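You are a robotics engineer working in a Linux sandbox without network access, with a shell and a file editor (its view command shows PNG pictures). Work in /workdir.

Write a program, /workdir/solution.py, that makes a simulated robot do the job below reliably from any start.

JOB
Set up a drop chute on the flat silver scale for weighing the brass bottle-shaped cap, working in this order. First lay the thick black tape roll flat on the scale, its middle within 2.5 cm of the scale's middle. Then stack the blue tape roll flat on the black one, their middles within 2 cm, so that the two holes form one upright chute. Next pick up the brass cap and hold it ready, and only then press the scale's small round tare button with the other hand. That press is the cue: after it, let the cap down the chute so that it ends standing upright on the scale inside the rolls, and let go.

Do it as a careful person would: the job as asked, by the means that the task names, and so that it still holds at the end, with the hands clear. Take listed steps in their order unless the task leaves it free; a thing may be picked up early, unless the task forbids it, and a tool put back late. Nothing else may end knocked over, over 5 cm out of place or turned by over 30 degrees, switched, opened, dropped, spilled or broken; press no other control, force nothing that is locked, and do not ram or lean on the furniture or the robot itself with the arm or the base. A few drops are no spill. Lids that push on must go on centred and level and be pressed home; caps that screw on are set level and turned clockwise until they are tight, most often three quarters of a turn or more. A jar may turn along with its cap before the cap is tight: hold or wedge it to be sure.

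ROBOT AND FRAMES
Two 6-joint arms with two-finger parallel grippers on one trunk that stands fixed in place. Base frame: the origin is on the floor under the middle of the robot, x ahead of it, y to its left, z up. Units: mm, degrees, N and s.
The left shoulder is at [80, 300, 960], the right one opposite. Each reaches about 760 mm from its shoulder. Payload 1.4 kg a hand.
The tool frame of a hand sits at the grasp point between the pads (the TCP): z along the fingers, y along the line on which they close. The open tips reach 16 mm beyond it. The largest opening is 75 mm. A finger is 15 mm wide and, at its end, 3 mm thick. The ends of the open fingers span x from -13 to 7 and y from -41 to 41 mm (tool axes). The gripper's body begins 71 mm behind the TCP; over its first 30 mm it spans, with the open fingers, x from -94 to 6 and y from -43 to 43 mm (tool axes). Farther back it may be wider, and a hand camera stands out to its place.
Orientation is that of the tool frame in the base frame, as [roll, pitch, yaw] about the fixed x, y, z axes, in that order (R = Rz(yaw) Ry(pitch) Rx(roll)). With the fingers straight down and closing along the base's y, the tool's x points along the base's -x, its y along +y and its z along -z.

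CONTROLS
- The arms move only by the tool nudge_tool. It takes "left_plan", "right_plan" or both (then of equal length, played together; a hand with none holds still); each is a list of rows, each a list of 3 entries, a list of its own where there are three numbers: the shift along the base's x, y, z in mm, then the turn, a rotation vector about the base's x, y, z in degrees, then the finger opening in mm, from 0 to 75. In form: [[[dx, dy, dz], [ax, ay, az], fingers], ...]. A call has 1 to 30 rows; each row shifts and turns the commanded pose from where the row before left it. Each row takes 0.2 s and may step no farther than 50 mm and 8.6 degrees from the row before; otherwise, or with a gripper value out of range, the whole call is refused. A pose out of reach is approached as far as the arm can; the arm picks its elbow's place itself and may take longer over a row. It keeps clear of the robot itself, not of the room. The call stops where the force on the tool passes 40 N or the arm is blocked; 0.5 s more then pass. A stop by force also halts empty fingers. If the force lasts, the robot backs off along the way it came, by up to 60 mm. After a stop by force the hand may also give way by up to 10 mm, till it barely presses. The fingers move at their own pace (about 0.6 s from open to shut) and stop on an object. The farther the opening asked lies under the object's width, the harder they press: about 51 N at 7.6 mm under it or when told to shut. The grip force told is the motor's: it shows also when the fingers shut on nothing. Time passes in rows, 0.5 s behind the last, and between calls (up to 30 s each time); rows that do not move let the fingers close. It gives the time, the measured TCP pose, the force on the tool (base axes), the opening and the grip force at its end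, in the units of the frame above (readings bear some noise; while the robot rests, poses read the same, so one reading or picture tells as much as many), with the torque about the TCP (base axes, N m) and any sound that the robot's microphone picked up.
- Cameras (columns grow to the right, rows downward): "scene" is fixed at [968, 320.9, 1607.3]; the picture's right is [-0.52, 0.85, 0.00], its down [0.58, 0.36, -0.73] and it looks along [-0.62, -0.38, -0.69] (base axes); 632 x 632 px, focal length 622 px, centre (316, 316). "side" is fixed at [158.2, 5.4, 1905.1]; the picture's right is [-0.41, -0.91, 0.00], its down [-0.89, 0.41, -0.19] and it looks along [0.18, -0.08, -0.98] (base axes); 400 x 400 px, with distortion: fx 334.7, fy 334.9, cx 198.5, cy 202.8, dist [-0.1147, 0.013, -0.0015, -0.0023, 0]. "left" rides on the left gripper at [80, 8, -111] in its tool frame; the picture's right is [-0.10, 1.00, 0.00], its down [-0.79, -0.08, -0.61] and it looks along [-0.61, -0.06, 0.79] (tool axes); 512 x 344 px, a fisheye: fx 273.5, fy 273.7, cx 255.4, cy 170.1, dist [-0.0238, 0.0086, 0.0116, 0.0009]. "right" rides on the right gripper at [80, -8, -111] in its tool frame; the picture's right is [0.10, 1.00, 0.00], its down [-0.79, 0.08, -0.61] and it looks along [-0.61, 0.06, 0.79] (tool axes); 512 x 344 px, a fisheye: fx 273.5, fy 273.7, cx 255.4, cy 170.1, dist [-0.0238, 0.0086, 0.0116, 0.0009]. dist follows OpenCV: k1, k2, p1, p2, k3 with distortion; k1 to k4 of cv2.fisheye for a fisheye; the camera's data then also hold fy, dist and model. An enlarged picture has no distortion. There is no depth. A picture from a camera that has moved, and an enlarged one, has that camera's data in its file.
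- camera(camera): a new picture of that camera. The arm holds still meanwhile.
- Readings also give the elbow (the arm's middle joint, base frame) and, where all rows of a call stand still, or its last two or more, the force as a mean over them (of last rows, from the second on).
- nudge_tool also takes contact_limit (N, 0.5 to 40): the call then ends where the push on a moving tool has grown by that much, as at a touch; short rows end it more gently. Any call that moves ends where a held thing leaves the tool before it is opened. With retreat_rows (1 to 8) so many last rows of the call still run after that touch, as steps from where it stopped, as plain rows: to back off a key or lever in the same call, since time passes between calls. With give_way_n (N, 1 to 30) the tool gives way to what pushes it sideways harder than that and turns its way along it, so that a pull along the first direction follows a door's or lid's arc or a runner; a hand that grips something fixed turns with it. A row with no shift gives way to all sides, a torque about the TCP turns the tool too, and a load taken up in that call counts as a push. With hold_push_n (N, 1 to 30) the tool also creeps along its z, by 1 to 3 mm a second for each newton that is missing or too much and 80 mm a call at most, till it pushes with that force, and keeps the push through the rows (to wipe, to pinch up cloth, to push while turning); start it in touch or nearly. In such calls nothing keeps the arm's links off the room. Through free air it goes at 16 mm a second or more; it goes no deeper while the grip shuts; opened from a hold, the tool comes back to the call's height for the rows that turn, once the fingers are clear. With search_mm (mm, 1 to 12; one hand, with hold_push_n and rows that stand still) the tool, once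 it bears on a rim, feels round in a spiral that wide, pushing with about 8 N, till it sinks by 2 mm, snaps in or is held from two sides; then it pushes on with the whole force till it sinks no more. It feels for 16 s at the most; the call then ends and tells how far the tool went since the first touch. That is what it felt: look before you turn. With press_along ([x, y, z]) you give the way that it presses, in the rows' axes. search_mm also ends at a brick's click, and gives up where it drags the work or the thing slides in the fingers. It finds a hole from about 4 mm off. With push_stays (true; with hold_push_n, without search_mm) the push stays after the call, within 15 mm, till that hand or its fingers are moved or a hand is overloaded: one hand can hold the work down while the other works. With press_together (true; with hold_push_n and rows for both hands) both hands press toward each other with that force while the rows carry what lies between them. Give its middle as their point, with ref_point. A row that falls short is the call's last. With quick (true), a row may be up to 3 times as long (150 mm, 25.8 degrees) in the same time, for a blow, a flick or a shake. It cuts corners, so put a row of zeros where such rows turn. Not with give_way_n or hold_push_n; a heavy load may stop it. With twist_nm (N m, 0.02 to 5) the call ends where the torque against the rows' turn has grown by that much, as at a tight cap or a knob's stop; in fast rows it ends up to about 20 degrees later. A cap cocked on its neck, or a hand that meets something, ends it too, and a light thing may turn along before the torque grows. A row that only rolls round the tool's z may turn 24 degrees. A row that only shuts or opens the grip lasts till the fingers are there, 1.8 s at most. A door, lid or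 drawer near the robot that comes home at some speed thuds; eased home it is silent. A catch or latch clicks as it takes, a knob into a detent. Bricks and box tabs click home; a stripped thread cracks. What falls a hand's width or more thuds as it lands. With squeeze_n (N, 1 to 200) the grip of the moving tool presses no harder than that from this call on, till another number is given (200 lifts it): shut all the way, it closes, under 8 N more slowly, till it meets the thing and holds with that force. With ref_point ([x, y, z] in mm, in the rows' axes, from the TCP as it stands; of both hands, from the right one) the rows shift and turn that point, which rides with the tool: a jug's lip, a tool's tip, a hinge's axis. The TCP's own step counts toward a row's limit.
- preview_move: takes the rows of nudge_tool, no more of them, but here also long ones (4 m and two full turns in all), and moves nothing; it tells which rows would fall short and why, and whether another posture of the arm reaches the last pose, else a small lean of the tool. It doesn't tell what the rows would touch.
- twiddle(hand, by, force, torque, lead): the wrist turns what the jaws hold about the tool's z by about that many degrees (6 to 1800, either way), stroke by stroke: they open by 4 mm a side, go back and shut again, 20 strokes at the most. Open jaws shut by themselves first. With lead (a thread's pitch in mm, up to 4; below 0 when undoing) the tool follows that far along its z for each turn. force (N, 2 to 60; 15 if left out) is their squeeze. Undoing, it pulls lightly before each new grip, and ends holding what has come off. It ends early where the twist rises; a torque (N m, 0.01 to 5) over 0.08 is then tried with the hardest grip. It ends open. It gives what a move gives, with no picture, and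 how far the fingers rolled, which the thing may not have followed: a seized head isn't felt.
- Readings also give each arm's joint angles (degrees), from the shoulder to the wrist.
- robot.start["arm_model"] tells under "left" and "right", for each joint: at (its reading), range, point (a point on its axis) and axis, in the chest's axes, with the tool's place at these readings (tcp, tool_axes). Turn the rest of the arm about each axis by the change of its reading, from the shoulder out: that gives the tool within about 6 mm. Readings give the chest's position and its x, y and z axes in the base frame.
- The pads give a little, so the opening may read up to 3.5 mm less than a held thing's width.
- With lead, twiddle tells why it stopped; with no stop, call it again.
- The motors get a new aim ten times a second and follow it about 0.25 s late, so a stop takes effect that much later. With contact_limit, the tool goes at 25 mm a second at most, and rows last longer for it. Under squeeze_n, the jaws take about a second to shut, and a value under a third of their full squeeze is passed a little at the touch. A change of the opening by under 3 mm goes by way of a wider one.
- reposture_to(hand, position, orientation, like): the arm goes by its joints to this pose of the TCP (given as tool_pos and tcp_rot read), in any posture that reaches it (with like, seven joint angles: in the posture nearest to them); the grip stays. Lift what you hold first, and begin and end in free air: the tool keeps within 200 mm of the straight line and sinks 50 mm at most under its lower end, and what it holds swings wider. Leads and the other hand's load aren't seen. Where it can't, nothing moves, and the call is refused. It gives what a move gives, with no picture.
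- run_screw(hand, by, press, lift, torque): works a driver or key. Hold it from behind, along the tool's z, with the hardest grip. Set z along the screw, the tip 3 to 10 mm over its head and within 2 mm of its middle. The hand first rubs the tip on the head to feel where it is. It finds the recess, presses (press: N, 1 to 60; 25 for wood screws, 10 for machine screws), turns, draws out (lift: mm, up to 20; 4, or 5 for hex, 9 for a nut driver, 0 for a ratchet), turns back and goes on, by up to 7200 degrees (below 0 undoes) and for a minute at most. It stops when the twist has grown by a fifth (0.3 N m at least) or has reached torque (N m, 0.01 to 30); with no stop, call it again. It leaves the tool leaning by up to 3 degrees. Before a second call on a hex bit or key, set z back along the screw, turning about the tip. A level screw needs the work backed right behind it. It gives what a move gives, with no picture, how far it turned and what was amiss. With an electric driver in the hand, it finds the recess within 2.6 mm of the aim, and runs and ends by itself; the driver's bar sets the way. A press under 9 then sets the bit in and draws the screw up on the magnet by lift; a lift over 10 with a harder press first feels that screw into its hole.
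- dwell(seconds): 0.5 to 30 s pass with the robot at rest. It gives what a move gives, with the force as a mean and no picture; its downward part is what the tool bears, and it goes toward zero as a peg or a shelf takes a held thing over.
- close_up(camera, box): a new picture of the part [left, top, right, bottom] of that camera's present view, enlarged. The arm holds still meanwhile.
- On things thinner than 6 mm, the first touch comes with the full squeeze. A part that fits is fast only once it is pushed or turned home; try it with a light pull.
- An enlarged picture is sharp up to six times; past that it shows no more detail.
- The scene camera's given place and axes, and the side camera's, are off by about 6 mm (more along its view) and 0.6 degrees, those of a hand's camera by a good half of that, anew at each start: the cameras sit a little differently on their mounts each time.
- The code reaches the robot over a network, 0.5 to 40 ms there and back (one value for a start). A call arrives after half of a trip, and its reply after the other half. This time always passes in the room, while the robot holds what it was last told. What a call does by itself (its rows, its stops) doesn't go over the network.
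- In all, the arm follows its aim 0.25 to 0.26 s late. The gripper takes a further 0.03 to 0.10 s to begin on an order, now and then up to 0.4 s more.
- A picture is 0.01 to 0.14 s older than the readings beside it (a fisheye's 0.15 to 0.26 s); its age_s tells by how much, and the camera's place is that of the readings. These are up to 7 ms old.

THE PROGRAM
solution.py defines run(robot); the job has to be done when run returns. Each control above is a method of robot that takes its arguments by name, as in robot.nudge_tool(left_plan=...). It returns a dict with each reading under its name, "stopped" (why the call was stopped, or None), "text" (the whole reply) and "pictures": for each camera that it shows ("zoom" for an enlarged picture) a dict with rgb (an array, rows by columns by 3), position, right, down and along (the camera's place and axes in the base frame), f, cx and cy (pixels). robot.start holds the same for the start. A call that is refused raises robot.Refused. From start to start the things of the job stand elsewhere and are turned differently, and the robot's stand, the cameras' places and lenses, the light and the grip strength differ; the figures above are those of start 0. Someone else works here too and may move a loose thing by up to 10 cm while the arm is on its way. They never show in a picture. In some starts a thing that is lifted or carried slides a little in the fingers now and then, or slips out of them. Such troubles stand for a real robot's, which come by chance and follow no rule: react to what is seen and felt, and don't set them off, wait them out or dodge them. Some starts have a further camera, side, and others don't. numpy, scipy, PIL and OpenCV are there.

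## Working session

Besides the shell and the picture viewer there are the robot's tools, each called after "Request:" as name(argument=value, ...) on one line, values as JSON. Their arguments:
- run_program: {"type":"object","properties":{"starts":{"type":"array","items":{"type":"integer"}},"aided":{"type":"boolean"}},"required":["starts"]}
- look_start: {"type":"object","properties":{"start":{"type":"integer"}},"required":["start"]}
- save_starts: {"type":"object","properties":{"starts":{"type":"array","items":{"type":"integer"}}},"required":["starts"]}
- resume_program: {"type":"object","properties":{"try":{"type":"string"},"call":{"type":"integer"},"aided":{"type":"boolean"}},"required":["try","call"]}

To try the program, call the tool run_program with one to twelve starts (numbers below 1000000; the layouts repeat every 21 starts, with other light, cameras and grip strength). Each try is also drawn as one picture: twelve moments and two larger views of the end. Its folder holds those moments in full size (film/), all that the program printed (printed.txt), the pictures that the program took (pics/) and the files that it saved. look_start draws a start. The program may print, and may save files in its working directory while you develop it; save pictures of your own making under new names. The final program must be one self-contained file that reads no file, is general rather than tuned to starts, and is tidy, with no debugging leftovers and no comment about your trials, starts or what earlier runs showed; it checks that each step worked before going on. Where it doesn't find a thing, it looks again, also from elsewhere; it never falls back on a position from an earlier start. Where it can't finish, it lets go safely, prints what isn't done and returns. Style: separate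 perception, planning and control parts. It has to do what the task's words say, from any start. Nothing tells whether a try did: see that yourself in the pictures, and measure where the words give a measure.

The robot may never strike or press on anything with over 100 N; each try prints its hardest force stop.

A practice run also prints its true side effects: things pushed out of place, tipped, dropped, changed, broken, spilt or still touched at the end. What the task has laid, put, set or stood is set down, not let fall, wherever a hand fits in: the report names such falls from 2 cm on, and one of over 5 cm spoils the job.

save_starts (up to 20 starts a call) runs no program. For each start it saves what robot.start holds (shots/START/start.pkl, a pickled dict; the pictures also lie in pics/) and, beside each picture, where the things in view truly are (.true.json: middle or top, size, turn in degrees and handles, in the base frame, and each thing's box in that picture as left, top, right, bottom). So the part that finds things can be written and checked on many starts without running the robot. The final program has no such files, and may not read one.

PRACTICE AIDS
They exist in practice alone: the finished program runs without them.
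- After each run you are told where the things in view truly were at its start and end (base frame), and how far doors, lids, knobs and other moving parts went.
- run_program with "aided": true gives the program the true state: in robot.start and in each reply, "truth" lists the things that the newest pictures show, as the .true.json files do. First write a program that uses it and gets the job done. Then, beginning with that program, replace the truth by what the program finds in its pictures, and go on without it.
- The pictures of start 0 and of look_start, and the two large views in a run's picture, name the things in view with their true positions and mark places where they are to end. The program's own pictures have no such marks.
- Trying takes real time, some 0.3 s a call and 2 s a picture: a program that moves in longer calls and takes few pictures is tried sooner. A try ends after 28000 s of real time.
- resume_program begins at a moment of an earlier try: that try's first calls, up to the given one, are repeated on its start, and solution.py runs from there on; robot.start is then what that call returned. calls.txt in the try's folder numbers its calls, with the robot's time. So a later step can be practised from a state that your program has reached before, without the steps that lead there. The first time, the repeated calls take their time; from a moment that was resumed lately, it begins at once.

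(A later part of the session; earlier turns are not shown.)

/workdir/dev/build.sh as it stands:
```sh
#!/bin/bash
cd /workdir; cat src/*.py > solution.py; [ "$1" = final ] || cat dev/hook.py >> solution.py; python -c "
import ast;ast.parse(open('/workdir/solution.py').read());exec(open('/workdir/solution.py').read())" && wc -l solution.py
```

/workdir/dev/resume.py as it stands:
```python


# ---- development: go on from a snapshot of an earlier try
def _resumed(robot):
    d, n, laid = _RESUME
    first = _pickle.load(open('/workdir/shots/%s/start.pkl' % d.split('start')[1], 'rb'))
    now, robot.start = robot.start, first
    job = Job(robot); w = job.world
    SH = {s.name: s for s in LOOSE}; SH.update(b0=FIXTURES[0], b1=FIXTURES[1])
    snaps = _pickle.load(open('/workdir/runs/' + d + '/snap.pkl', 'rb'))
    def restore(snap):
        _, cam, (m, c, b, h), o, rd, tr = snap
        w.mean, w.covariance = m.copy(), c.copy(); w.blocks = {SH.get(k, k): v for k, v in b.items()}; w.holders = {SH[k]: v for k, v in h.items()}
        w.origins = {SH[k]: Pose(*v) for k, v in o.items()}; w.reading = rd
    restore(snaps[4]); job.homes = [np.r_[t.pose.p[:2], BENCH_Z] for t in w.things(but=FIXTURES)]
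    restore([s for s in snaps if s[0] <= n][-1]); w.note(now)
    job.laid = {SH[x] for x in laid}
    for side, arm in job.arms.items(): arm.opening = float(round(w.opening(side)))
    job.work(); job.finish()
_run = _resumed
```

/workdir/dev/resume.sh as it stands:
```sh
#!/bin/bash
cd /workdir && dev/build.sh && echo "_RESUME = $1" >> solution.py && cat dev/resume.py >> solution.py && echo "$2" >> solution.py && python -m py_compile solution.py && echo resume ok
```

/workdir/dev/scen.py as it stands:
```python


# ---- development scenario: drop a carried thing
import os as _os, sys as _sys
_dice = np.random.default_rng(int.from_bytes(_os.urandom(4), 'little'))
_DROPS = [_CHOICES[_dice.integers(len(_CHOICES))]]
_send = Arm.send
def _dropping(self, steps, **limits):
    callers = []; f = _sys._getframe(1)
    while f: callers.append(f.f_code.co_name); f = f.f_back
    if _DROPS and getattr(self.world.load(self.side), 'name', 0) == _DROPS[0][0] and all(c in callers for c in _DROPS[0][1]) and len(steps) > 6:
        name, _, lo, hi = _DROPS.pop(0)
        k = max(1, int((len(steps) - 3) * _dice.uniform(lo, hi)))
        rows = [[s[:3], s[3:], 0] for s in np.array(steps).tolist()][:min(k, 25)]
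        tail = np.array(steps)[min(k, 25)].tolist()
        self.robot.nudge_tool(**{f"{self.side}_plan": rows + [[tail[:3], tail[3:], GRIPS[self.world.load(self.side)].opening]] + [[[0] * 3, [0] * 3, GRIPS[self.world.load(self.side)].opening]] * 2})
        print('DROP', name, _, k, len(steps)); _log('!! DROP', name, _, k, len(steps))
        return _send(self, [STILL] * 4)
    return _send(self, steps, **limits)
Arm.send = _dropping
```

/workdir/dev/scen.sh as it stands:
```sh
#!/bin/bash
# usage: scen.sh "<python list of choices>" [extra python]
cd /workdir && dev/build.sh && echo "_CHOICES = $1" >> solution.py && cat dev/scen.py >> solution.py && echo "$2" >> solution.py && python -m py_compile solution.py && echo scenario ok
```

```bash
cd /workdir && for s in 7 9 12; do echo "== $s"; grep -n "DROP\|!!\|-- find\|== " runs/022_start$s/log.txt | cut -d: -f2- | cut -c1-150 | sed -n 7,60p; done
```

```text
== 7
  6 -- find  scale True 31.0s
 14 == survey
 15 == take_hold left black roll
 37 == set_down left scale
 38 !! DROP black roll ['set_down', 'travel'] 8 16
 39 !! set_down left scale Mishap('the black roll has slipped out of the fingers')
 39 == clear_hands
 42 == survey
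 51 == find_again black roll
 52 -- find  black roll True 14.8s
 52 == take_hold left black roll
 73 == set_down left scale
 91 == clear_hands
 91 == survey
 92 == take_hold right blue roll
114 == set_down right black roll
115 !! DROP blue roll ['set_down', 'travel'] 17 22
116 !! set_down right black roll Mishap('the blue roll has slipped out of the fingers')
116 == clear_hands
118 == survey
123 == find_again black roll
124 -- find  black roll False 50.4s
130 == find_again blue roll
131 -- find  blue roll True 26.7s
131 == find_again black roll
132 -- find  black roll False 81.1s
132 -- find  black roll False 18.1s
134 -- find  black roll True 173.1s
134 == shift blue roll
134 == take_hold left blue roll
144 == find_again blue roll
145 -- find  blue roll True 18.5s
145 !! take_hold left blue roll Mishap('the blue roll has moved')
145 !! shift blue roll Mishap('the blue roll has moved')
145 == clear_hands
147 == survey
148 == shift blue roll
148 == take_hold left blue roll
158 == find_again blue roll
159 -- find  blue roll True 15.6s
172 == find_again blue roll
173 -- find  blue roll True 28.6s
187 !! take_hold left blue roll Setback('the left hand was stopped in row 4 (left hand): the arm was blocked (hand on something outside); the commande
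187 !! shift blue roll Setback('the left hand was stopped in row 4 (left hand): the arm was blocked (hand on something outside); the commanded pose is
187 == clear_hands
190 == survey
191 == shift blue roll
191 == take_hold left blue roll
201 == find_again blue roll
202 -- find  blue roll True 26.4s
215 == find_again blue roll
216 -- find  blue roll True 37.4s
223 !! take_hold left blue roll Setback('the left hand was stopped in row 6 (left hand): the arm was blocked (hand on something outside); the commande
223 !! shift blue roll Setback('the left hand was stopped in row 6 (left hand): the arm was blocked (hand on something outside); the commanded pose is
== 9
  6 -- find  scale True 27.2s
 14 == survey
 15 == take_hold left black roll
 36 == set_down left scale
 37 !! DROP black roll ['set_down', 'travel'] 10 17
 38 !! set_down left scale Mishap('the black roll has slipped out of the fingers')
 38 == clear_hands
 41 == survey
 48 == find_again black roll
 49 -- find  black roll True 16.9s
 49 == take_hold left black roll
 71 == set_down left scale
 91 == clear_hands
 91 == survey
 92 == take_hold left blue roll
110 == set_down left black roll
111 !! DROP blue roll ['set_down', 'travel'] 13 23
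112 !! set_down left black roll Mishap('the blue roll has slipped out of the fingers')
112 == clear_hands
114 == survey
121 == find_again blue roll
122 -- find  blue roll True 17.1s
122 == take_hold left blue roll
144 == set_down left black roll
145 !! DROP blue roll ['set_down', 'travel'] 20 24
146 !! set_down left black roll Mishap('the blue roll has slipped out of the fingers')
146 == clear_hands
149 == survey
154 == find_again black roll
155 -- find  black roll False 46.7s
161 == find_again blue roll
163 -- find  blue roll True 50.6s
163 == find_again black roll
163 -- find  black roll False 65.5s
163 -- find  black roll False 13.7s
167 -- find  black roll False 207.6s
176 == find_again black roll
176 -- find  black roll False 21.9s
176 -- find  black roll False 7.0s
187 -- find  black roll False 237.6s
196 == find_again black roll
196 -- find  black roll False 21.3s
197 -- find  black roll False 49.0s
198 -- find  black roll True 74.4s
200 == shift blue roll
200 == take_hold left blue roll
211 == find_again blue roll
212 -- find  blue roll True 22.9s
230 == find_again blue roll
231 -- find  blue roll True 31.5s
234 !! take_hold left blue roll Setback('the left hand was stopped in row 8 (left hand): the arm was blocked (hand on something outside); the commande
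234 !! shift blue roll Setback('the left hand was stopped in row 8 (left hand): the arm was blocked (hand on something outside); the commanded pose is
234 == clear_hands
237 == survey
== 12
  6 -- find  scale True 32.5s
 14 == survey
 15 == take_hold left black roll
 37 == set_down left scale
 38 !! DROP black roll ['set_down', 'travel'] 10 17
 39 !! set_down left scale Mishap('the black roll has slipped out of the fingers')
 39 == clear_hands
 42 == survey
 49 == find_again black roll
 50 -- find  black roll True 20.5s
 50 == take_hold left black roll
 72 == set_down left scale
 91 == clear_hands
 91 == survey
 92 == take_hold right blue roll
103 == find_again blue roll
104 -- find  blue roll True 26.4s
104 !! take_hold right blue roll Mishap('the blue roll has moved')
104 == clear_hands
106 == survey
107 == take_hold right blue roll
128 == set_down right black roll
129 !! DROP blue roll ['set_down', 'travel'] 14 21
130 !! set_down right black roll Mishap('the blue roll has slipped out of the fingers')
130 == clear_hands
132 == survey
139 == find_again blue roll
140 -- find  blue roll True 27.9s
140 == take_hold right blue roll
160 == set_down right black roll
161 !! DROP blue roll ['set_down', 'travel'] 16 22
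162 !! set_down right black roll Mishap('the blue roll has slipped out of the fingers')
162 == clear_hands
165 == survey
172 == find_again blue roll
173 -- find  blue roll True 19.8s
173 == take_hold left brass cap
192 == press_tare left right
193 == hold_ready left right
211 == set_down left blue roll
232 == clear_hands
233 == survey
```

```bash
cd /workdir && grep -n "^119 \|^118 " runs/022_start7/log.txt | cut -c1-150; grep -n "^149 \|^150 " runs/022_start9/log.txt | cut -c1-150; dev/resume.sh "('022_start7',119,['black roll'])"
```

```text
124:118 t179 r 3 cmd [0.0 0.0 0.0] lag [-0.3 0.4 -0.2] F [-0 0 1] w 40.0 40.0  
125:118 == survey
126:119 LOOK scene   b0:0.94 b1:0.94 bra:0.75 sca:0.76 bla:0.00 
155:149 t230 l 3 cmd [0.0 0.0 0.0] lag [-0.7 0.0 0.2] F [2 -0 2] w 40.0 39.9  
156:149 == survey
157:150 LOOK scene   b0:0.97 b1:0.86 bra:0.82 sca:0.86 bla:0.00 
1948 solution.py
resume ok
```

Request:
resume_program(try="022_start7", call=118)

```text
start 7: the program ran to its end; ended at 360 s after 128 calls; force stops 0; side effects: none; picture: runs/024_start7/film.png
truly, at the start (base frame, mm): duct tape middle [558.0, 269.0, 924.0], turned -2.0 degrees; parts scale middle [580.0, 63.0, 909.0], turned 173.0 degrees; masking tape middle [560.0, -219.0, 912.0], turned -171.0 degrees; brass master cap middle [709.0, 326.0, 939.0], turned 32.0 degrees; parts scale tare button middle [536.0, 155.0, 919.0], slid to -0.0 (shut 0.0, open 2.0); left start button middle [785.0, 255.0, 962.0], slid to -0.0 (shut 0.0, open 4.0); right start button middle [785.0, -255.0, 962.0], slid to -0.0 (shut 0.0, open 4.0); count button middle [390.0, 690.0, 984.0], slid to -0.0 (shut 0.0, open 4.0); ring lift switch middle [510.0, 690.0, 987.0], turned to 0.0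 degrees (shut 0.0, open 60.0); pocket tray middle [818.0, -460.0, 915.0], turned -93.0 degrees
truly, at the end (base frame, mm): duct tape middle [581.0, 63.0, 942.0], turned -43.0 degrees; parts scale middle [580.0, 63.0, 909.0], turned 173.0 degrees; masking tape middle [581.0, 62.0, 978.0], turned -143.0 degrees; brass master cap middle [583.0, 61.0, 957.0], turned 6.0 degrees; parts scale tare button middle [536.0, 155.0, 919.0], slid to -0.0 (shut 0.0, open 2.0); count button middle [390.0, 690.0, 984.0], slid to -0.0 (shut 0.0, open 4.0); ring lift switch middle [510.0, 690.0, 987.0], turned to 0.0 degrees (shut 0.0, open 60.0); park button middle [390.0, 760.0, 984.0], slid to -0.0 (shut 0.0, open 4.0)
truly, parts that move: parts scale tare button slides from 0 (shut) to 2 (open) mm: -0 at the start, -0 to 2 on the way, -0 at the end; left start button slides from 0 (shut) to 4 (open) mm: -0 at the start, -0 to -0 on the way, -0 at the end; right start button slides from 0 (shut) to 4 (open) mm: -0 at the start, -0 to -0 on the way, -0 at the end; count button slides from 0 (shut) to 4 (open) mm: -0 at the start, -0 to -0 on the way, -0 at the end; ring lift switch turns from 0 (shut) to 60 (open) degrees: 0 at the start, 0 to 0 on the way, 0 at the end; park button slides from 0 (shut) to 4 (open) mm: -0 at the start, -0 to -0 on the way, -0 at the end
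Done: the cap stands upright in the chute on the tared scale.
calls 128 real 400
```

```bash
cd /workdir && grep -n "!!\|-- find\|== \|-- pick" runs/024_start7/log.txt | cut -d: -f2- | cut -c1-150 | head -20; dev/resume.sh "('022_start9',150,['black roll'])"
```

```text
  0 == survey
  7 -- find  blue roll True 8.1s
  8 -- pick left blue roll cost 0.11 at [607 89 989] az -26 tilt 65 roll -0 0.2s
  8 -- pick right blue roll cost 0.12 at [557 84 989] az 40 tilt 65 roll 0 0.2s
  8 == take_hold left blue roll
 29 == set_down left black roll
 51 == survey
 52 -- pick left brass cap cost 0.14 at [704 326 980] az 2 tilt 60 roll 0 0.1s
 52 -- pick right brass cap cost inf at [708 328 983] az -26 tilt 30 roll 0 0.1s
 52 == take_hold left brass cap
 85 == press_tare left right
 86 == hold_ready left right
106 == set_down left blue roll
127 == survey
1948 solution.py
resume ok
```

Request:
resume_program(try="022_start9", call=149)

```text
start 9: the program ran to its end; ended at 382 s after 105 calls; force stops 0; side effects: none; picture: runs/025_start9/film.png
truly, at the start (base frame, mm): duct tape middle [514.0, 382.0, 924.0], turned 104.0 degrees; parts scale middle [542.0, 138.0, 909.0], turned -158.0 degrees; masking tape middle [567.0, -90.0, 912.0], turned -52.0 degrees; brass master cap middle [661.0, 371.0, 939.0], turned -27.0 degrees; parts scale tare button middle [459.0, 197.0, 919.0], slid to -0.0 (shut 0.0, open 2.0); count button middle [290.0, 690.0, 984.0], slid to -0.0 (shut 0.0, open 4.0); park button middle [290.0, 760.0, 984.0], slid to -0.0 (shut 0.0, open 4.0); ring lift switch middle [410.0, 690.0, 987.0], turned to 0.0 degrees (shut 0.0, open 60.0); load button middle [290.0, 830.0, 984.0], slid to -0.0 (shut 0.0, open 4.0); red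 light switch middle [410.0, 790.0, 987.0], turned to 60.0 degrees (shut 0.0, open 60.0); right start button middle [685.0, -255.0, 962.0], slid to -0.0 (shut 0.0, open 4.0); lane dial middle [290.0, 926.0, 986.0], turned to 0.0 degrees (shut 0.0, open 150.0); pocket tray middle [718.0, -460.0, 915.0], turned -93.0 degrees; air pressure knob middle [410.0, 900.0, 986.0], turned to 180.0 degrees (shut 0.0, open 270.0)
truly, at the end (base frame, mm): duct tape middle [543.0, 137.0, 942.0], turned 62.0 degrees; parts scale middle [542.0, 138.0, 909.0], turned -158.0 degrees; masking tape middle [543.0, 136.0, 978.0], turned -82.0 degrees; brass master cap middle [540.0, 137.0, 957.0], turned -61.0 degrees; parts scale tare button middle [459.0, 197.0, 919.0], slid to -0.0 (shut 0.0, open 2.0); ring lift switch middle [410.0, 690.0, 987.0], turned to 0.0 degrees (shut 0.0, open 60.0); gauge plunger middle [445.0, -740.0, 1152.0], slid to -0.0 (shut 0.0, open 32.0); left start button middle [685.0, 255.0, 962.0], slid to -0.0 (shut 0.0, open 4.0); right start button middle [685.0, -255.0, 962.0], slid to -0.0 (shut 0.0, open 4.0)
truly, parts that move: parts scale tare button slides from 0 (shut) to 2 (open) mm: -0 at the start, -0 to 2 on the way, -0 at the end; count button slides from 0 (shut) to 4 (open) mm: -0 at the start, -0 to -0 on the way, -0 at the end; park button slides from 0 (shut) to 4 (open) mm: -0 at the start, -0 to -0 on the way, -0 at the end; ring lift switch turns from 0 (shut) to 60 (open) degrees: 0 at the start, 0 to 0 on the way, 0 at the end; load button slides from 0 (shut) to 4 (open) mm: -0 at the start, -0 to -0 on the way, -0 at the end; red light switch turns from 0 (shut) to 60 (open) degrees: 60 at the start, 60 to 60 on the way, 60 at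 the end; right start button slides from 0 (shut) to 4 (open) mm: -0 at the start, -0 to -0 on the way, -0 at the end; lane dial turns from 0 (shut) to 150 (open) degrees: 0 at the start, 0 to 0 on the way, 0 at the end
Done: the cap stands upright in the chute on the tared scale.
calls 105 real 284
```

```bash
cd /workdir && dev/scen.sh "[('brass cap',['set_down','travel'],0.85,1.0), ('brass cap',['set_down','descend'],0.2,1.0), ('brass cap',['set_down','descend'],0.2,1.0)]"
```

```text
1948 solution.py
scenario ok
```

Request:
run_program(starts=[0,3,5,8,10,11,14,16])

```text
start 0: the program ran to its end; ended at 324 s after 212 calls; force stops 0; side effects: cap master was dropped, not set down; picture: runs/026_start0/film.png
truly, at the start (base frame, mm): duct tape middle [405.0, 224.0, 924.0], turned 127.0 degrees; parts scale middle [464.0, -65.0, 909.0], turned 155.0 degrees; masking tape middle [500.0, -328.0, 912.0], turned 108.0 degrees; brass master cap middle [636.0, 132.0, 939.0], turned -125.0 degrees; parts scale tare button middle [450.0, 36.0, 919.0], slid to -0.0 (shut 0.0, open 2.0); ring lift switch middle [360.0, 640.0, 987.0], turned to 0.0 degrees (shut 0.0, open 60.0); left start button middle [635.0, 205.0, 962.0], slid to -0.0 (shut 0.0, open 4.0); gauge plunger middle [395.0, -790.0, 1152.0], slid to -0.0 (shut 0.0, open 32.0); right start button middle [635.0, -305.0, 962.0], slid to -0.0 (shut 0.0, open 4.0); red light switch middle [360.0, 740.0, 987.0], turned to 60.0 degrees (shut 0.0, open 60.0)
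truly, at the end (base frame, mm): duct tape middle [463.0, -66.0, 942.0], turned 93.0 degrees; parts scale middle [464.0, -65.0, 909.0], turned 155.0 degrees; masking tape middle [464.0, -64.0, 978.0], turned 138.0 degrees; brass master cap middle [464.0, -64.0, 957.0], turned -151.0 degrees; parts scale tare button middle [450.0, 36.0, 919.0], slid to -0.0 (shut 0.0, open 2.0); ring lift switch middle [360.0, 640.0, 987.0], turned to 0.0 degrees (shut 0.0, open 60.0); right start button middle [635.0, -305.0, 962.0], slid to -0.0 (shut 0.0, open 4.0); left start button middle [635.0, 205.0, 962.0], slid to -0.0 (shut 0.0, open 4.0); red light switch middle [360.0, 740.0, 987.0], turned to 60.0 degrees (shut 0.0, open 60.0); pocket tray middle [668.0, -510.0, 915.0], turned -93.0 degrees
truly, parts that move: parts scale tare button slides from 0 (shut) to 2 (open) mm: -0 at the start, -0 to 2 on the way, -0 at the end; ring lift switch turns from 0 (shut) to 60 (open) degrees: 0 at the start, 0 to 0 on the way, 0 at the end; left start button slides from 0 (shut) to 4 (open) mm: -0 at the start, -0 to -0 on the way, -0 at the end; gauge plunger slides from 0 (shut) to 32 (open) mm: -0 at the start, -0 to -0 on the way, -0 at the end; right start button slides from 0 (shut) to 4 (open) mm: -0 at the start, -0 to -0 on the way, -0 at the end; red light switch turns from 0 (shut) to 60 (open) degrees: 60 at the start, 60 to 60 on the way, 60 at the end; count button slides from 0 (shut) to 4 (open) mm: -0 at the start, -0 to -0 on the way, -0 at the end; park button slides from 0 (shut) to 4 (open) mm: -0 at the start, -0 to -0 on the way, -0 at the end
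DROP brass cap ['set_down', 'descend'] 3 7
Setback: the brass cap has slipped out of the fingers.
Done: the cap stands upright in the chute on the tared scale.
calls 212 real 607

start 3: the program ran to its end; ended at 336 s after 215 calls; force stops 0; side effects: none; picture: runs/026_start3/film.png
truly, at the start (base frame, mm): duct tape middle [522.0, 449.0, 924.0], turned 103.0 degrees; parts scale middle [487.0, 117.0, 909.0], turned 175.0 degrees; masking tape middle [473.0, -150.0, 912.0], turned 175.0 degrees; brass master cap middle [533.0, 298.0, 939.0], turned -80.0 degrees; parts scale tare button middle [440.0, 208.0, 919.0], slid to -0.0 (shut 0.0, open 2.0); count button middle [290.0, 690.0, 984.0], slid to -0.0 (shut 0.0, open 4.0); park button middle [290.0, 760.0, 984.0], slid to -0.0 (shut 0.0, open 4.0); ring lift switch middle [410.0, 690.0, 987.0], turned to 0.0 degrees (shut 0.0, open 60.0); red light switch middle [410.0, 790.0, 987.0], turned to 60.0 degrees (shut 0.0, open 60.0); right start button middle [685.0, -255.0, 962.0], slid to -0.0 (shut 0.0, open 4.0); pocket tray middle [718.0, -460.0, 915.0], turned -93.0 degrees; air pressure knob middle [410.0, 900.0, 986.0], turned to 180.0 degrees (shut 0.0, open 270.0)
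truly, at the end (base frame, mm): duct tape middle [487.0, 116.0, 942.0], turned 65.0 degrees; parts scale middle [487.0, 117.0, 909.0], turned 175.0 degrees; masking tape middle [490.0, 113.0, 978.0], turned -149.0 degrees; brass master cap middle [487.0, 114.0, 957.0], turned -110.0 degrees; parts scale tare button middle [440.0, 208.0, 919.0], slid to -0.0 (shut 0.0, open 2.0); count button middle [290.0, 690.0, 984.0], slid to -0.0 (shut 0.0, open 4.0); ring lift switch middle [410.0, 690.0, 987.0], turned to 0.0 degrees (shut 0.0, open 60.0); park button middle [290.0, 760.0, 984.0], slid to -0.0 (shut 0.0, open 4.0); gauge plunger middle [445.0, -740.0, 1152.0], slid to -0.0 (shut 0.0, open 32.0); right start button middle [685.0, -255.0, 962.0], slid to -0.0 (shut 0.0, open 4.0); left start button middle [685.0, 255.0, 962.0], slid to -0.0 (shut 0.0, open 4.0)
truly, parts that move: parts scale tare button slides from 0 (shut) to 2 (open) mm: -0 at the start, -0 to 2 on the way, -0 at the end; count button slides from 0 (shut) to 4 (open) mm: -0 at the start, -0 to -0 on the way, -0 at the end; park button slides from 0 (shut) to 4 (open) mm: -0 at the start, -0 to -0 on the way, -0 at the end; ring lift switch turns from 0 (shut) to 60 (open) degrees: 0 at the start, 0 to 0 on the way, 0 at the end; red light switch turns from 0 (shut) to 60 (open) degrees: 60 at the start, 60 to 60 on the way, 60 at the end; right start button slides from 0 (shut) to 4 (open) mm: -0 at the start, -0 to -0 on the way, -0 at the end; air pressure knob turns from 0 (shut) to 270 (open) degrees: 180 at the start, 180 to 180 on the way, 180 at the end; left start button slides from 0 (shut) to 4 (open) mm: -0 at the start, -0 to -0 on the way, -0 at the end
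DROP brass cap ['set_down', 'descend'] 2 7
Setback: the brass cap has slipped out of the fingers.
Done: the cap stands upright in the chute on the tared scale.
calls 215 real 629

start 5: the program ran to its end; ended at 340 s after 221 calls; force stops 0; side effects: cap master was dropped, not set down; picture: runs/026_start5/film.png
truly, at the start (base frame, mm): duct tape middle [449.0, 191.0, 924.0], turned 155.0 degrees; parts scale middle [499.0, 12.0, 909.0], turned -88.0 degrees; masking tape middle [436.0, -211.0, 912.0], turned 71.0 degrees; brass master cap middle [695.0, 118.0, 939.0], turned -144.0 degrees; parts scale tare button middle [415.0, -46.0, 919.0], slid to -0.0 (shut 0.0, open 2.0); pocket tray middle [718.0, -260.0, 915.0], turned -93.0 degrees; left start button middle [685.0, 455.0, 962.0], slid to -0.0 (shut 0.0, open 4.0)
truly, at the end (base frame, mm): duct tape middle [499.0, 11.0, 942.0], turned 140.0 degrees; parts scale middle [499.0, 12.0, 909.0], turned -88.0 degrees; masking tape middle [497.0, 11.0, 978.0], turned 91.0 degrees; brass master cap middle [498.0, 10.0, 957.0], turned -178.0 degrees; parts scale tare button middle [415.0, -46.0, 919.0], slid to -0.0 (shut 0.0, open 2.0); gauge plunger middle [445.0, -540.0, 1152.0], slid to -0.0 (shut 0.0, open 32.0); left start button middle [685.0, 455.0, 962.0], slid to -0.0 (shut 0.0, open 4.0)
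truly, parts that move: parts scale tare button slides from 0 (shut) to 2 (open) mm: -0 at the start, -0 to 2 on the way, -0 at the end; left start button slides from 0 (shut) to 4 (open) mm: -0 at the start, -0 to -0 on the way, -0 at the end; gauge plunger slides from 0 (shut) to 32 (open) mm: -0 at the start, -0 to -0 on the way, -0 at the end; right start button slides from 0 (shut) to 4 (open) mm: -0 at the start, -0 to -0 on the way, -0 at the end
DROP brass cap ['set_down', 'descend'] 2 7
Setback: the brass cap has slipped out of the fingers.
Done: the cap stands upright in the chute on the tared scale.
calls 221 real 648

start 8: the program ran to its end; ended at 381 s after 250 calls; force stops 0; side effects: cap master was dropped, not set down; picture: runs/026_start8/film.png
truly, at the start (base frame, mm): duct tape middle [543.0, 279.0, 924.0], turned 121.0 degrees; parts scale middle [536.0, -17.0, 909.0], turned 16.0 degrees; masking tape middle [457.0, -333.0, 912.0], turned -67.0 degrees; brass master cap middle [688.0, 66.0, 939.0], turned -127.0 degrees; parts scale tare button middle [613.0, -84.0, 919.0], slid to -0.0 (shut 0.0, open 2.0); ring lift switch middle [360.0, 640.0, 987.0], turned to 0.0 degrees (shut 0.0, open 60.0); count button middle [240.0, 640.0, 984.0], slid to -0.0 (shut 0.0, open 4.0); left start button middle [635.0, 205.0, 962.0], slid to -0.0 (shut 0.0, open 4.0); gauge plunger middle [395.0, -790.0, 1152.0], slid to -0.0 (shut 0.0, open 32.0); park button middle [240.0, 710.0, 984.0], slid to -0.0 (shut 0.0, open 4.0); right start button middle [635.0, -305.0, 962.0], slid to -0.0 (shut 0.0, open 4.0); red light switch middle [360.0, 740.0, 987.0], turned to 60.0 degrees (shut 0.0, open 60.0)
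truly, at the end (base frame, mm): duct tape middle [536.0, -18.0, 942.0], turned 95.0 degrees; parts scale middle [536.0, -17.0, 909.0], turned 16.0 degrees; masking tape middle [535.0, -14.0, 978.0], turned -148.0 degrees; brass master cap middle [535.0, -15.0, 957.0], turned -138.0 degrees; parts scale tare button middle [613.0, -84.0, 919.0], slid to -0.0 (shut 0.0, open 2.0); count button middle [240.0, 640.0, 984.0], slid to -0.0 (shut 0.0, open 4.0); ring lift switch middle [360.0, 640.0, 987.0], turned to 0.0 degrees (shut 0.0, open 60.0); park button middle [240.0, 710.0, 984.0], slid to -0.0 (shut 0.0, open 4.0); right start button middle [635.0, -305.0, 962.0], slid to -0.0 (shut 0.0, open 4.0); left start button middle [635.0, 205.0, 962.0], slid to -0.0 (shut 0.0, open 4.0); red light switch middle [360.0, 740.0, 987.0], turned to 60.0 degrees (shut 0.0, open 60.0); pocket tray middle [668.0, -510.0, 915.0], turned -93.0 degrees; gauge plunger middle [395.0, -790.0, 1152.0], slid to -0.0 (shut 0.0, open 32.0)
truly, parts that move: parts scale tare button slides from 0 (shut) to 2 (open) mm: -0 at the start, -0 to 2 on the way, -0 at the end; ring lift switch turns from 0 (shut) to 60 (open) degrees: 0 at the start, 0 to 0 on the way, 0 at the end; count button slides from 0 (shut) to 4 (open) mm: -0 at the start, -0 to -0 on the way, -0 at the end; left start button slides from 0 (shut) to 4 (open) mm: -0 at the start, -0 to -0 on the way, -0 at the end; gauge plunger slides from 0 (shut) to 32 (open) mm: -0 at the start, -0 to -0 on the way, -0 at the end; park button slides from 0 (shut) to 4 (open) mm: -0 at the start, -0 to -0 on the way, -0 at the end; right start button slides from 0 (shut) to 4 (open) mm: -0 at the start, -0 to -0 on the way, -0 at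 the end; red light switch turns from 0 (shut) to 60 (open) degrees: 60 at the start, 60 to 60 on the way, 60 at the end
Setback: the blue roll has slipped out of the fingers.
DROP brass cap ['set_down', 'travel'] 19 25
Setback: the brass cap has slipped out of the fingers.
Done: the cap stands upright in the chute on the tared scale.
calls 250 real 739

start 10: the program ran to its end; ended at 862 s after 318 calls; force stops 0; side effects: cap master tipped; cap master on the floor; cap master was dropped, not set down; picture: runs/026_start10/film.png
truly, at the start (base frame, mm): duct tape middle [497.0, 145.0, 924.0], turned -85.0 degrees; parts scale middle [564.0, -95.0, 909.0], turned -76.0 degrees; masking tape middle [512.0, -278.0, 912.0], turned -85.0 degrees; brass master cap middle [619.0, 151.0, 939.0], turned 33.0 degrees; parts scale tare button middle [494.0, -169.0, 919.0], slid to -0.0 (shut 0.0, open 2.0); right start button middle [685.0, -255.0, 962.0], slid to -0.0 (shut 0.0, open 4.0); left start button middle [685.0, 255.0, 962.0], slid to -0.0 (shut 0.0, open 4.0); pocket tray middle [718.0, -460.0, 915.0], turned -93.0 degrees
truly, at the end (base frame, mm): duct tape middle [565.0, -95.0, 942.0], turned -108.0 degrees; parts scale middle [564.0, -95.0, 909.0], turned -76.0 degrees; masking tape middle [565.0, -94.0, 978.0], turned -70.0 degrees; brass master cap middle [294.0, 443.0, 39.0], turned -38.0 degrees; parts scale tare button middle [494.0, -169.0, 919.0], slid to -0.0 (shut 0.0, open 2.0); ring lift switch middle [410.0, 690.0, 987.0], turned to 0.0 degrees (shut 0.0, open 60.0); gauge plunger middle [445.0, -740.0, 1152.0], slid to -0.0 (shut 0.0, open 32.0); right start button middle [685.0, -255.0, 962.0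], slid to -0.0 (shut 0.0, open 4.0); left start button middle [685.0, 255.0, 962.0], slid to -0.0 (shut 0.0, open 4.0)
truly, parts that move: parts scale tare button slides from 0 (shut) to 2 (open) mm: -0 at the start, -0 to -0 on the way, -0 at the end; right start button slides from 0 (shut) to 4 (open) mm: -0 at the start, -0 to -0 on the way, -0 at the end; left start button slides from 0 (shut) to 4 (open) mm: -0 at the start, -0 to -0 on the way, -0 at the end; ring lift switch turns from 0 (shut) to 60 (open) degrees: 0 at the start, 0 to 0 on the way, 0 at the end; gauge plunger slides from 0 (shut) to 32 (open) mm: -0 at the start, -0 to -0 on the way, -0 at the end; count button slides from 0 (shut) to 4 (open) mm: -0 at the start, -0 to -0 on the way, -0 at the end; park button slides from 0 (shut) to 4 (open) mm: -0 at the start, -0 to -0 on the way, -0 at the end
Setback: the black roll has slipped out of the fingers.
Setback: the brass cap has slipped out of the fingers.
DROP brass cap ['set_down', 'travel'] 6 10
Setback: the brass cap has slipped out of the fingers.
Setback: the left hand was stopped in row 3 (left hand): the held thing left the tool; the commanded pose is now the measured one.
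The place of the brass cap is not known.
Not done: taring the scale and letting the cap down the chute.
calls 318 real 1987

start 11: the program ran to its end; ended at 334 s after 216 calls; force stops 0; side effects: cap master was dropped, not set down; picture: runs/026_start11/film.png
truly, at the start (base frame, mm): duct tape middle [436.0, 210.0, 924.0], turned 150.0 degrees; parts scale middle [501.0, -76.0, 909.0], turned -113.0 degrees; masking tape middle [527.0, -296.0, 912.0], turned -163.0 degrees; brass master cap middle [732.0, 165.0, 939.0], turned 77.0 degrees; parts scale tare button middle [400.0, -94.0, 919.0], slid to -0.0 (shut 0.0, open 2.0); left start button middle [685.0, 355.0, 962.0], slid to -0.0 (shut 0.0, open 4.0); right start button middle [685.0, -155.0, 962.0], slid to -0.0 (shut 0.0, open 4.0); pocket tray middle [718.0, -360.0, 915.0], turned -93.0 degrees; count button middle [290.0, 790.0, 984.0], slid to -0.0 (shut 0.0, open 4.0); ring lift switch middle [410.0, 790.0, 987.0], turned to 0.0 degrees (shut 0.0, open 60.0)
truly, at the end (base frame, mm): duct tape middle [503.0, -79.0, 942.0], turned 126.0 degrees; parts scale middle [501.0, -76.0, 909.0], turned -113.0 degrees; masking tape middle [504.0, -77.0, 978.0], turned -139.0 degrees; brass master cap middle [505.0, -76.0, 957.0], turned 54.0 degrees; parts scale tare button middle [400.0, -94.0, 919.0], slid to -0.0 (shut 0.0, open 2.0); gauge plunger middle [445.0, -640.0, 1152.0], slid to -0.0 (shut 0.0, open 32.0); left start button middle [685.0, 355.0, 962.0], slid to -0.0 (shut 0.0, open 4.0); count button middle [290.0, 790.0, 984.0], slid to -0.0 (shut 0.0, open 4.0)
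truly, parts that move: parts scale tare button slides from 0 (shut) to 2 (open) mm: -0 at the start, -0 to 2 on the way, -0 at the end; left start button slides from 0 (shut) to 4 (open) mm: -0 at the start, -0 to -0 on the way, -0 at the end; right start button slides from 0 (shut) to 4 (open) mm: -0 at the start, -0 to -0 on the way, -0 at the end; count button slides from 0 (shut) to 4 (open) mm: -0 at the start, -0 to -0 on the way, -0 at the end; ring lift switch turns from 0 (shut) to 60 (open) degrees: 0 at the start, 0 to 0 on the way, 0 at the end; gauge plunger slides from 0 (shut) to 32 (open) mm: -0 at the start, -0 to -0 on the way, -0 at the end
DROP brass cap ['set_down', 'travel'] 14 19
Setback: the brass cap has slipped out of the fingers.
Done: the cap stands upright in the chute on the tared scale.
calls 216 real 634

start 14: the program ran to its end; ended at 406 s after 261 calls; force stops 0; side effects: none; picture: runs/026_start14/film.png
truly, at the start (base frame, mm): duct tape middle [536.0, 209.0, 924.0], turned -161.0 degrees; parts scale middle [544.0, -96.0, 909.0], turned -97.0 degrees; masking tape middle [507.0, -362.0, 912.0], turned 26.0 degrees; brass master cap middle [582.0, 45.0, 939.0], turned -14.0 degrees; parts scale tare button middle [452.0, -140.0, 919.0], slid to -0.0 (shut 0.0, open 2.0); left start button middle [685.0, 305.0, 962.0], slid to -0.0 (shut 0.0, open 4.0); right start button middle [685.0, -205.0, 962.0], slid to -0.0 (shut 0.0, open 4.0); pocket tray middle [718.0, -410.0, 915.0], turned -93.0 degrees
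truly, at the end (base frame, mm): duct tape middle [545.0, -98.0, 942.0], turned 158.0 degrees; parts scale middle [544.0, -96.0, 909.0], turned -97.0 degrees; masking tape middle [545.0, -96.0, 978.0], turned 54.0 degrees; brass master cap middle [548.0, -97.0, 957.0], turned -24.0 degrees; parts scale tare button middle [452.0, -140.0, 919.0], slid to -0.0 (shut 0.0, open 2.0); gauge plunger middle [445.0, -690.0, 1152.0], slid to -0.0 (shut 0.0, open 32.0); ring lift switch middle [410.0, 740.0, 987.0], turned to 0.0 degrees (shut 0.0, open 60.0); left start button middle [685.0, 305.0, 962.0], slid to -0.0 (shut 0.0, open 4.0); right start button middle [685.0, -205.0, 962.0], slid to -0.0 (shut 0.0, open 4.0)
truly, parts that move: parts scale tare button slides from 0 (shut) to 2 (open) mm: -0 at the start, -0 to 2 on the way, -0 at the end; left start button slides from 0 (shut) to 4 (open) mm: -0 at the start, -0 to -0 on the way, -0 at the end; right start button slides from 0 (shut) to 4 (open) mm: -0 at the start, -0 to -0 on the way, -0 at the end; ring lift switch turns from 0 (shut) to 60 (open) degrees: 0 at the start, 0 to 0 on the way, 0 at the end; gauge plunger slides from 0 (shut) to 32 (open) mm: -0 at the start, -0 to -0 on the way, -0 at the end; count button slides from 0 (shut) to 4 (open) mm: -0 at the start, -0 to -0 on the way, -0 at the end
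DROP brass cap ['set_down', 'descend'] 5 11
Setback: the brass cap has slipped out of the fingers.
Setback: the brass cap has slipped out of the fingers.
Done: the cap stands upright in the chute on the tared scale.
calls 261 real 755

start 16: the program ran to its end; ended at 331 s after 215 calls; force stops 0; side effects: cap master was dropped, not set down; picture: runs/026_start16/film.png
truly, at the start (base frame, mm): duct tape middle [610.0, 198.0, 924.0], turned 55.0 degrees; parts scale middle [482.0, -77.0, 909.0], turned -127.0 degrees; masking tape middle [452.0, -341.0, 912.0], turned -81.0 degrees; brass master cap middle [672.0, -7.0, 939.0], turned 104.0 degrees; parts scale tare button middle [380.0, -70.0, 919.0], slid to -0.0 (shut 0.0, open 2.0); count button middle [290.0, 490.0, 984.0], slid to -0.0 (shut 0.0, open 4.0); ring lift switch middle [410.0, 490.0, 987.0], turned to 0.0 degrees (shut 0.0, open 60.0); park button middle [290.0, 560.0, 984.0], slid to -0.0 (shut 0.0, open 4.0); load button middle [290.0, 630.0, 984.0], slid to -0.0 (shut 0.0, open 4.0); right start button middle [685.0, -455.0, 962.0], slid to -0.0 (shut 0.0, open 4.0); lane dial middle [290.0, 726.0, 986.0], turned to 0.0 degrees (shut 0.0, open 150.0)
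truly, at the end (base frame, mm): duct tape middle [484.0, -81.0, 942.0], turned 22.0 degrees; parts scale middle [482.0, -77.0, 909.0], turned -127.0 degrees; masking tape middle [486.0, -79.0, 978.0], turned -51.0 degrees; brass master cap middle [486.0, -79.0, 957.0], turned 96.0 degrees; parts scale tare button middle [380.0, -70.0, 919.0], slid to -0.0 (shut 0.0, open 2.0); count button middle [290.0, 490.0, 984.0], slid to -0.0 (shut 0.0, open 4.0); ring lift switch middle [410.0, 490.0, 987.0], turned to 0.0 degrees (shut 0.0, open 60.0); park button middle [290.0, 560.0, 984.0], slid to -0.0 (shut 0.0, open 4.0); red light switch middle [410.0, 590.0, 987.0], turned to 60.0 degrees (shut 0.0, open 60.0); load button middle [290.0, 630.0, 984.0], slid to -0.0 (shut 0.0, open 4.0); air pressure knob middle [410.0, 700.0, 986.0], turned to 180.0 degrees (shut 0.0, open 270.0); lane dial middle [290.0, 726.0, 986.0], turned to 0.0 degrees (shut 0.0, open 150.0); right start button middle [685.0, -455.0, 962.0], slid to -0.0 (shut 0.0, open 4.0)
truly, parts that move: parts scale tare button slides from 0 (shut) to 2 (open) mm: -0 at the start, -0 to 2 on the way, -0 at the end; count button slides from 0 (shut) to 4 (open) mm: -0 at the start, -0 to -0 on the way, -0 at the end; ring lift switch turns from 0 (shut) to 60 (open) degrees: 0 at the start, 0 to 0 on the way, 0 at the end; park button slides from 0 (shut) to 4 (open) mm: -0 at the start, -0 to -0 on the way, -0 at the end; load button slides from 0 (shut) to 4 (open) mm: -0 at the start, -0 to -0 on the way, -0 at the end; right start button slides from 0 (shut) to 4 (open) mm: -0 at the start, -0 to -0 on the way, -0 at the end; lane dial turns from 0 (shut) to 150 (open) degrees: 0 at the start, 0 to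 0 on the way, 0 at the end; red light switch turns from 0 (shut) to 60 (open) degrees: 60 at the start, 60 to 60 on the way, 60 at the end
DROP brass cap ['set_down', 'travel'] 15 19
Setback: the brass cap has slipped out of the fingers.
Done: the cap stands upright in the chute on the tared scale.
calls 215 real 621
```

```bash
cd /workdir && awk '/== take_hold left brass cap/{f=1} f' runs/026_start10/log.txt | cut -c1-210 | head -130
```

```text
126 == take_hold left brass cap
127 t200 l 3 cmd [0.0 0.0 0.0] lag [0.0 0.0 0.0] F [-0 -0 -1] w 40.0 39.9  
128 t204 l 19 cmd [324.5 -213.0 -57.0] lag [-4.0 1.6 1.6] F [-5 2 -1] w 40.0 39.9  
129 LOOK scene   b0:0.95 b1:0.84 blu:1.00 bra:0.84 
131 LOOK left   b1:0.97 blu:0.76 bra:0.94 corr [-3.3 -7.7 -3.4 -1.1 0.2 -0.5]
132 t207 l 7 cmd [7.2 6.3 -16.9] lag [3.0 -3.1 7.6] F [-1 -0 2] w 40.0 39.9  
133 t209 l 6 cmd [-2.8 3.1 -12.3] lag [0.2 -0.6 -1.9] F [-0 0 0] w 40.0 39.9  
134 t211 l 5 cmd [-0.1 0.5 -4.5] lag [-0.6 1.4 -0.4] F [-0 -0 2] w 40.0 39.9  
135 LOOK scene   b0:0.97 b1:0.84 blu:1.00 bra:0.87 
137 LOOK left   b1:0.94 blu:0.97 bra:0.91 corr [-0.5 -2.1 -0.2 -0.0 0.1 -0.2]
138 t214 l 7 cmd [1.0 0.7 -15.1] lag [1.0 -0.4 -0.0] F [0 -1 2] w 40.0 39.9  
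139 t216 l 5 cmd [-0.9 0.4 -7.6] lag [0.2 0.1 0.3] F [0 0 2] w 40.0 39.9  
141 LOOK left   b1:0.91 bra:0.84 bla:0.80 corr [-0.1 -0.3 0.0 -0.0 0.0 0.1]
142 t218 l 3 cmd [0.0 0.0 0.0] lag [0.0 0.2 -0.2] F [-1 0 1] w 0.0 13.8 {'squeeze_n': 200} 
143 t220 l 8 cmd [-0.2 0.1 34.9] lag [-5.0 1.9 -32.5] F [0 -0 -4] w 0.0 13.8  
144 t222 l 8 cmd [-0.2 0.1 32.4] lag [-1.2 0.3 -7.0] F [-1 -0 -5] w 0.0 13.8  
145 LOOK scene   b0:0.97 b1:0.84 blu:1.00 bra:0.92 sca:1.00 
147 LOOK left   b1:0.96 blu:0.88 bra:0.93 corr [-0.2 -0.3 -1.1 0.0 0.1 -0.0]
147 == press_tare left right
148 t225 r 3 cmd [0.0 0.0 0.0] lag [-0.2 -0.1 0.0] F [0 1 -0] w 0.0 0.0  
148 == hold_ready left right
148 -- touch right cost 0.19 at [489 -175 937] az 23 tilt 40 roll 0 0.6s
149 t229 l 12 cmd [-26.8 -126.4 31.2] lag [4.6 1.9 25.1] F [1 1 0] w 0.0 0.0  {'stopped': 'stopped in row 12 (left hand): the held thing left the tool; the commanded pose is now the measured one'}
149 !! hold_ready left right Mishap('the brass cap has slipped out of the fingers')
149 !! press_tare left right Mishap('the brass cap has slipped out of the fingers')
149 == clear_hands
150 t234 l 21 cmd [-295.8 325.1 17.5] lag [2.1 0.3 -0.1] F [2 -1 1] w 0.0 0.0  
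151 t235 l 3 cmd [0.0 0.0 0.0] lag [-0.5 0.5 0.0] F [1 -0 -1] w 40.0 39.9  
152 t237 r 3 cmd [0.0 0.0 0.0] lag [0.0 0.1 0.0] F [-1 0 -0] w 40.0 39.9  
152 == survey
158 == find_again brass cap
159 -- find  brass cap True 12.4s
160 LOOK scene   b0:0.97 b1:0.80 blu:1.00 sca:0.98 bra:0.96 
160 == stand_cap_up
160 -- pick_lying_cap left cost 0.11 at [546 134 927] az -54 tilt 48 roll 0 0.2s
160 -- pick_lying_cap right cost 1.26 at [544 124 928] az 29 tilt 40 roll 40 0.2s
160 == take_hold left brass cap
161 t249 l 17 cmd [252.3 -219.5 -97.2] lag [-5.2 1.5 0.7] F [-4 2 -2] w 40.0 39.9  
162 LOOK scene   b0:0.95 b1:0.84 blu:1.00 sca:0.83 bra:0.94 
164 LOOK left   b1:0.97 blu:0.82 sca:0.75 bla:0.00 bra:0.60 corr [1.1 2.5 -0.1 -0.0 -0.2 0.4]
165 t252 l 7 cmd [3.0 -5.6 -19.2] lag [3.8 0.0 6.8] F [-0 1 2] w 40.0 39.9  
166 t254 l 6 cmd [-3.7 0.0 -13.0] lag [1.2 -0.9 -0.7] F [-2 1 0] w 40.0 39.9  
167 t256 l 6 cmd [-1.2 0.9 -6.2] lag [-0.2 -0.5 -0.3] F [-0 -0 1] w 40.0 39.9  
168 LOOK scene   b0:0.95 b1:0.80 blu:1.00 sca:0.89 bra:1.00 
170 LOOK left   b1:0.97 blu:1.00 sca:0.85 bla:0.76 bra:0.59 corr [0.1 0.4 -0.5 0.0 -0.1 -0.1]
171 t260 l 7 cmd [-0.1 -0.1 -15.3] lag [-0.2 -0.5 0.5] F [1 -0 2] w 40.0 39.9  
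172 t261 l 6 cmd [0.3 0.5 -8.0] lag [0.3 -0.6 0.6] F [-0 -0 2] w 40.0 39.9  
173 t263 l 4 cmd [-0.3 0.6 -2.7] lag [-1.0 -0.4 -2.6] F [-0 0 1] w 40.0 39.9  
175 LOOK left   b1:0.83 sca:0.70 bra:0.77 corr [0.2 -0.4 -0.3 0.0 0.1 0.0]
176 t267 l 3 cmd [0.0 0.0 0.0] lag [0.1 0.2 -1.4] F [-4 0 0] w 0.0 14.7 {'squeeze_n': 6} 
177 t270 l 11 cmd [-0.2 0.0 84.8] lag [-4.6 2.1 -22.0] F [-1 0 -5] w 0.0 14.4  
178 t272 l 7 cmd [-0.0 0.0 21.9] lag [0.1 0.3 1.3] F [-2 -0 -3] w 0.0 14.4  
179 t275 l 14 cmd [1.0 1.8 -3.8] lag [-1.6 0.1 -2.4] F [4 -2 -0] w 0.0 14.4  
180 t276 l 3 cmd [0.0 0.0 0.0] lag [-0.1 -0.1 -0.1] F [4 -1 -0] w 0.0 14.1 {'squeeze_n': 200} 
182 -- sight_swung  left True 0.4s
182 == put_aside left
182 -- place left [0.0 -13.1 0.0] 0.1s
182 -- place left [0.0 -22.0 0.0] 0.1s
182 -- place left [0.0 -17.8 0.0] 0.1s
182 -- place left [5.0 -52.0 -30.0] 0.1s
182 -- place left [4.1 -49.6 -24.0] 0.1s
182 -- place left [0.0 -11.9 0.0] 0.1s
182 -- place left [0.0 -21.8 0.0] 0.1s
182 -- place left [0.0 -11.0 0.0] 0.1s
182 -- place left [0.0 -17.0 0.0] 0.1s
182 -- place left [0.0 -16.2 0.0] 0.1s
182 -- place left [1.0 -25.1 -6.0] 0.1s
182 -- place left [1.0 -24.0 -6.0] 0.2s
182 -- place left [1.0 -20.3 -6.0] 0.2s
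182 -- place left [1.0 -15.4 -6.0] 0.2s
182 == set_down left
182 -- place left [0.0 -11.0 0.0] 0.1s
183 t282 l 9 cmd [-0.5 10.5 14.0] lag [5.7 -3.0 23.4] F [-4 2 -2] w 0 40.2  
183 !! DROP brass cap ['set_down', 'travel'] 6 10
184 t283 l 4 cmd [0.0 0.0 0.0] lag [0.1 0.0 0.0] F [-2 1 -1] w 0.0 0.0  
184 !! set_down left Mishap('the brass cap has slipped out of the fingers')
184 !! put_aside left Mishap('the brass cap has slipped out of the fingers')
184 !! stand_cap_up Mishap('the brass cap has slipped out of the fingers')
184 == clear_hands
185 t287 l 17 cmd [-249.9 211.3 40.5] lag [3.7 1.7 -2.8] F [2 -1 2] w 0.0 0.0  
186 t289 l 3 cmd [0.0 0.0 0.0] lag [-1.9 -0.8 -0.7] F [1 -1 -1] w 40.0 39.9  
186 == survey
192 == find_again brass cap
193 -- find  brass cap True 10.2s
194 LOOK scene   b0:0.97 b1:0.84 blu:1.00 sca:0.97 bra:0.82 
194 == stand_cap_up
194 -- pick_lying_cap left cost 0.46 at [641 155 925] az 16 tilt 48 roll 0 0.2s
194 -- pick_lying_cap right cost inf at [654 165 924] az -127 tilt 54 roll -40 0.1s
194 == take_hold left brass cap
195 t301 l 21 cmd [349.9 -194.8 -99.7] lag [-0.9 0.4 5.7] F [-8 3 -4] w 40.0 39.9  
196 LOOK scene   b0:0.97 b1:0.84 bra:0.76 
198 LOOK left   b1:0.98 bra:0.99 corr [1.5 -0.2 0.9 0.0 -0.1 -0.0]
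199 t304 l 8 cmd [-0.6 -0.7 -21.6] lag [-1.0 -0.3 -3.7] F [-3 1 0] w 40.0 39.9  
200 t306 l 7 cmd [1.1 0.2 -8.9] lag [0.4 0.4 -4.3] F [4 -2 0] w 40.0 39.9  
201 LOOK scene   b0:0.95 b1:0.84 bra:0.95 
203 LOOK left   b1:0.90 bra:0.93 corr [-0.2 -0.4 -0.5 -0.0 -0.0 -0.1]
204 t310 l 7 cmd [-0.0 0.2 -14.5] lag [-1.0 0.4 -6.4] F [7 -2 0] w 40.0 39.9  
205 t312 l 6 cmd [1.0 -0.4 -2.0] lag [0.4 -0.8 -0.4] F [6 -3 0] w 40.0 39.9  
207 LOOK left   b1:0.89 bra:0.83 corr [0.3 -0.1 -0.5 -0.2 0.2 -0.2]
208 t315 l 3 cmd [0.0 0.0 0.0] lag [1.9 0.0 1.6] F [-10 4 -3] w 0.0 17.4 {'squeeze_n': 6} {'stopped': 'stopped in row 3 (left hand): the held thing left the tool; the commanded pose is now the measured one'}
208 !! take_hold left brass cap Setback('the left hand was stopped in row 3 (left hand): the held thing left the tool; the commanded pose is now the measured one')
208 !! stand_cap_up Setback('the left hand was stopped in row 3 (left hand): the held thing left the tool; the commanded pose is now the measured one')
208 == clear_hands
209 t318 l 15 cmd [0.1 -0.0 86.3] lag [-5.7 1.4 -17.5] F [2 -1 -1] w 0.0 14.4  
210 t324 l 23 cmd [-348.4 194.0 89.6] lag [2.3 -0.9 8.2] F [1 -1 -3] w 0.0 14.4  
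211 t325 l 3 cmd [0.0 0.0 0.0] lag [1.2 -0.3 2.5] F [1 -1 -2] w 40.0 40.5  {'heard': 'thud, thud'}
211 == survey
212 LOOK scene   b0:0.95 b1:0.80 blu:1.00 sca:0.98 bra:0.00 
214 LOOK scene zoom  bra:0.00 
214 LOOK side zoom  bra:0.00 
216 == find_again brass cap
216 -- find  brass cap False 8.4s
218 -- find_cap_in  None 14.6s
224 == find_again brass cap
224 -- find  brass cap False 17.8s
226 -- find_cap_in  None 21.7s
226 -- find  brass cap False 4.1s
226 -- find  brass cap False 72.4s
227 t391 l 14 cmd [32.6 -185.2 -7.9] lag [0.1 0.9 5.6] F [-2 3 -4] w 40.0 40.5  
228 t395 r 14 cmd [34.7 194.6 8.6] lag [-0.0 -1.0 -0.7] F [-1 -1 -4] w 40.0 39.9  
234 == find_again brass cap
234 -- find  brass cap False 13.7s
236 -- find_cap_in  None 16.6s
236 -- find  brass cap False 2.5s
236 -- find  brass cap False 57.0s
237 LOOK scene   b0:0.97 b1:0.80 blu:1.00 sca:0.98 
243 == find_again brass cap
243 -- find  brass cap False 13.6s
245 -- find_cap_in  None 15.5s
245 -- find  brass cap False 2.5s
```

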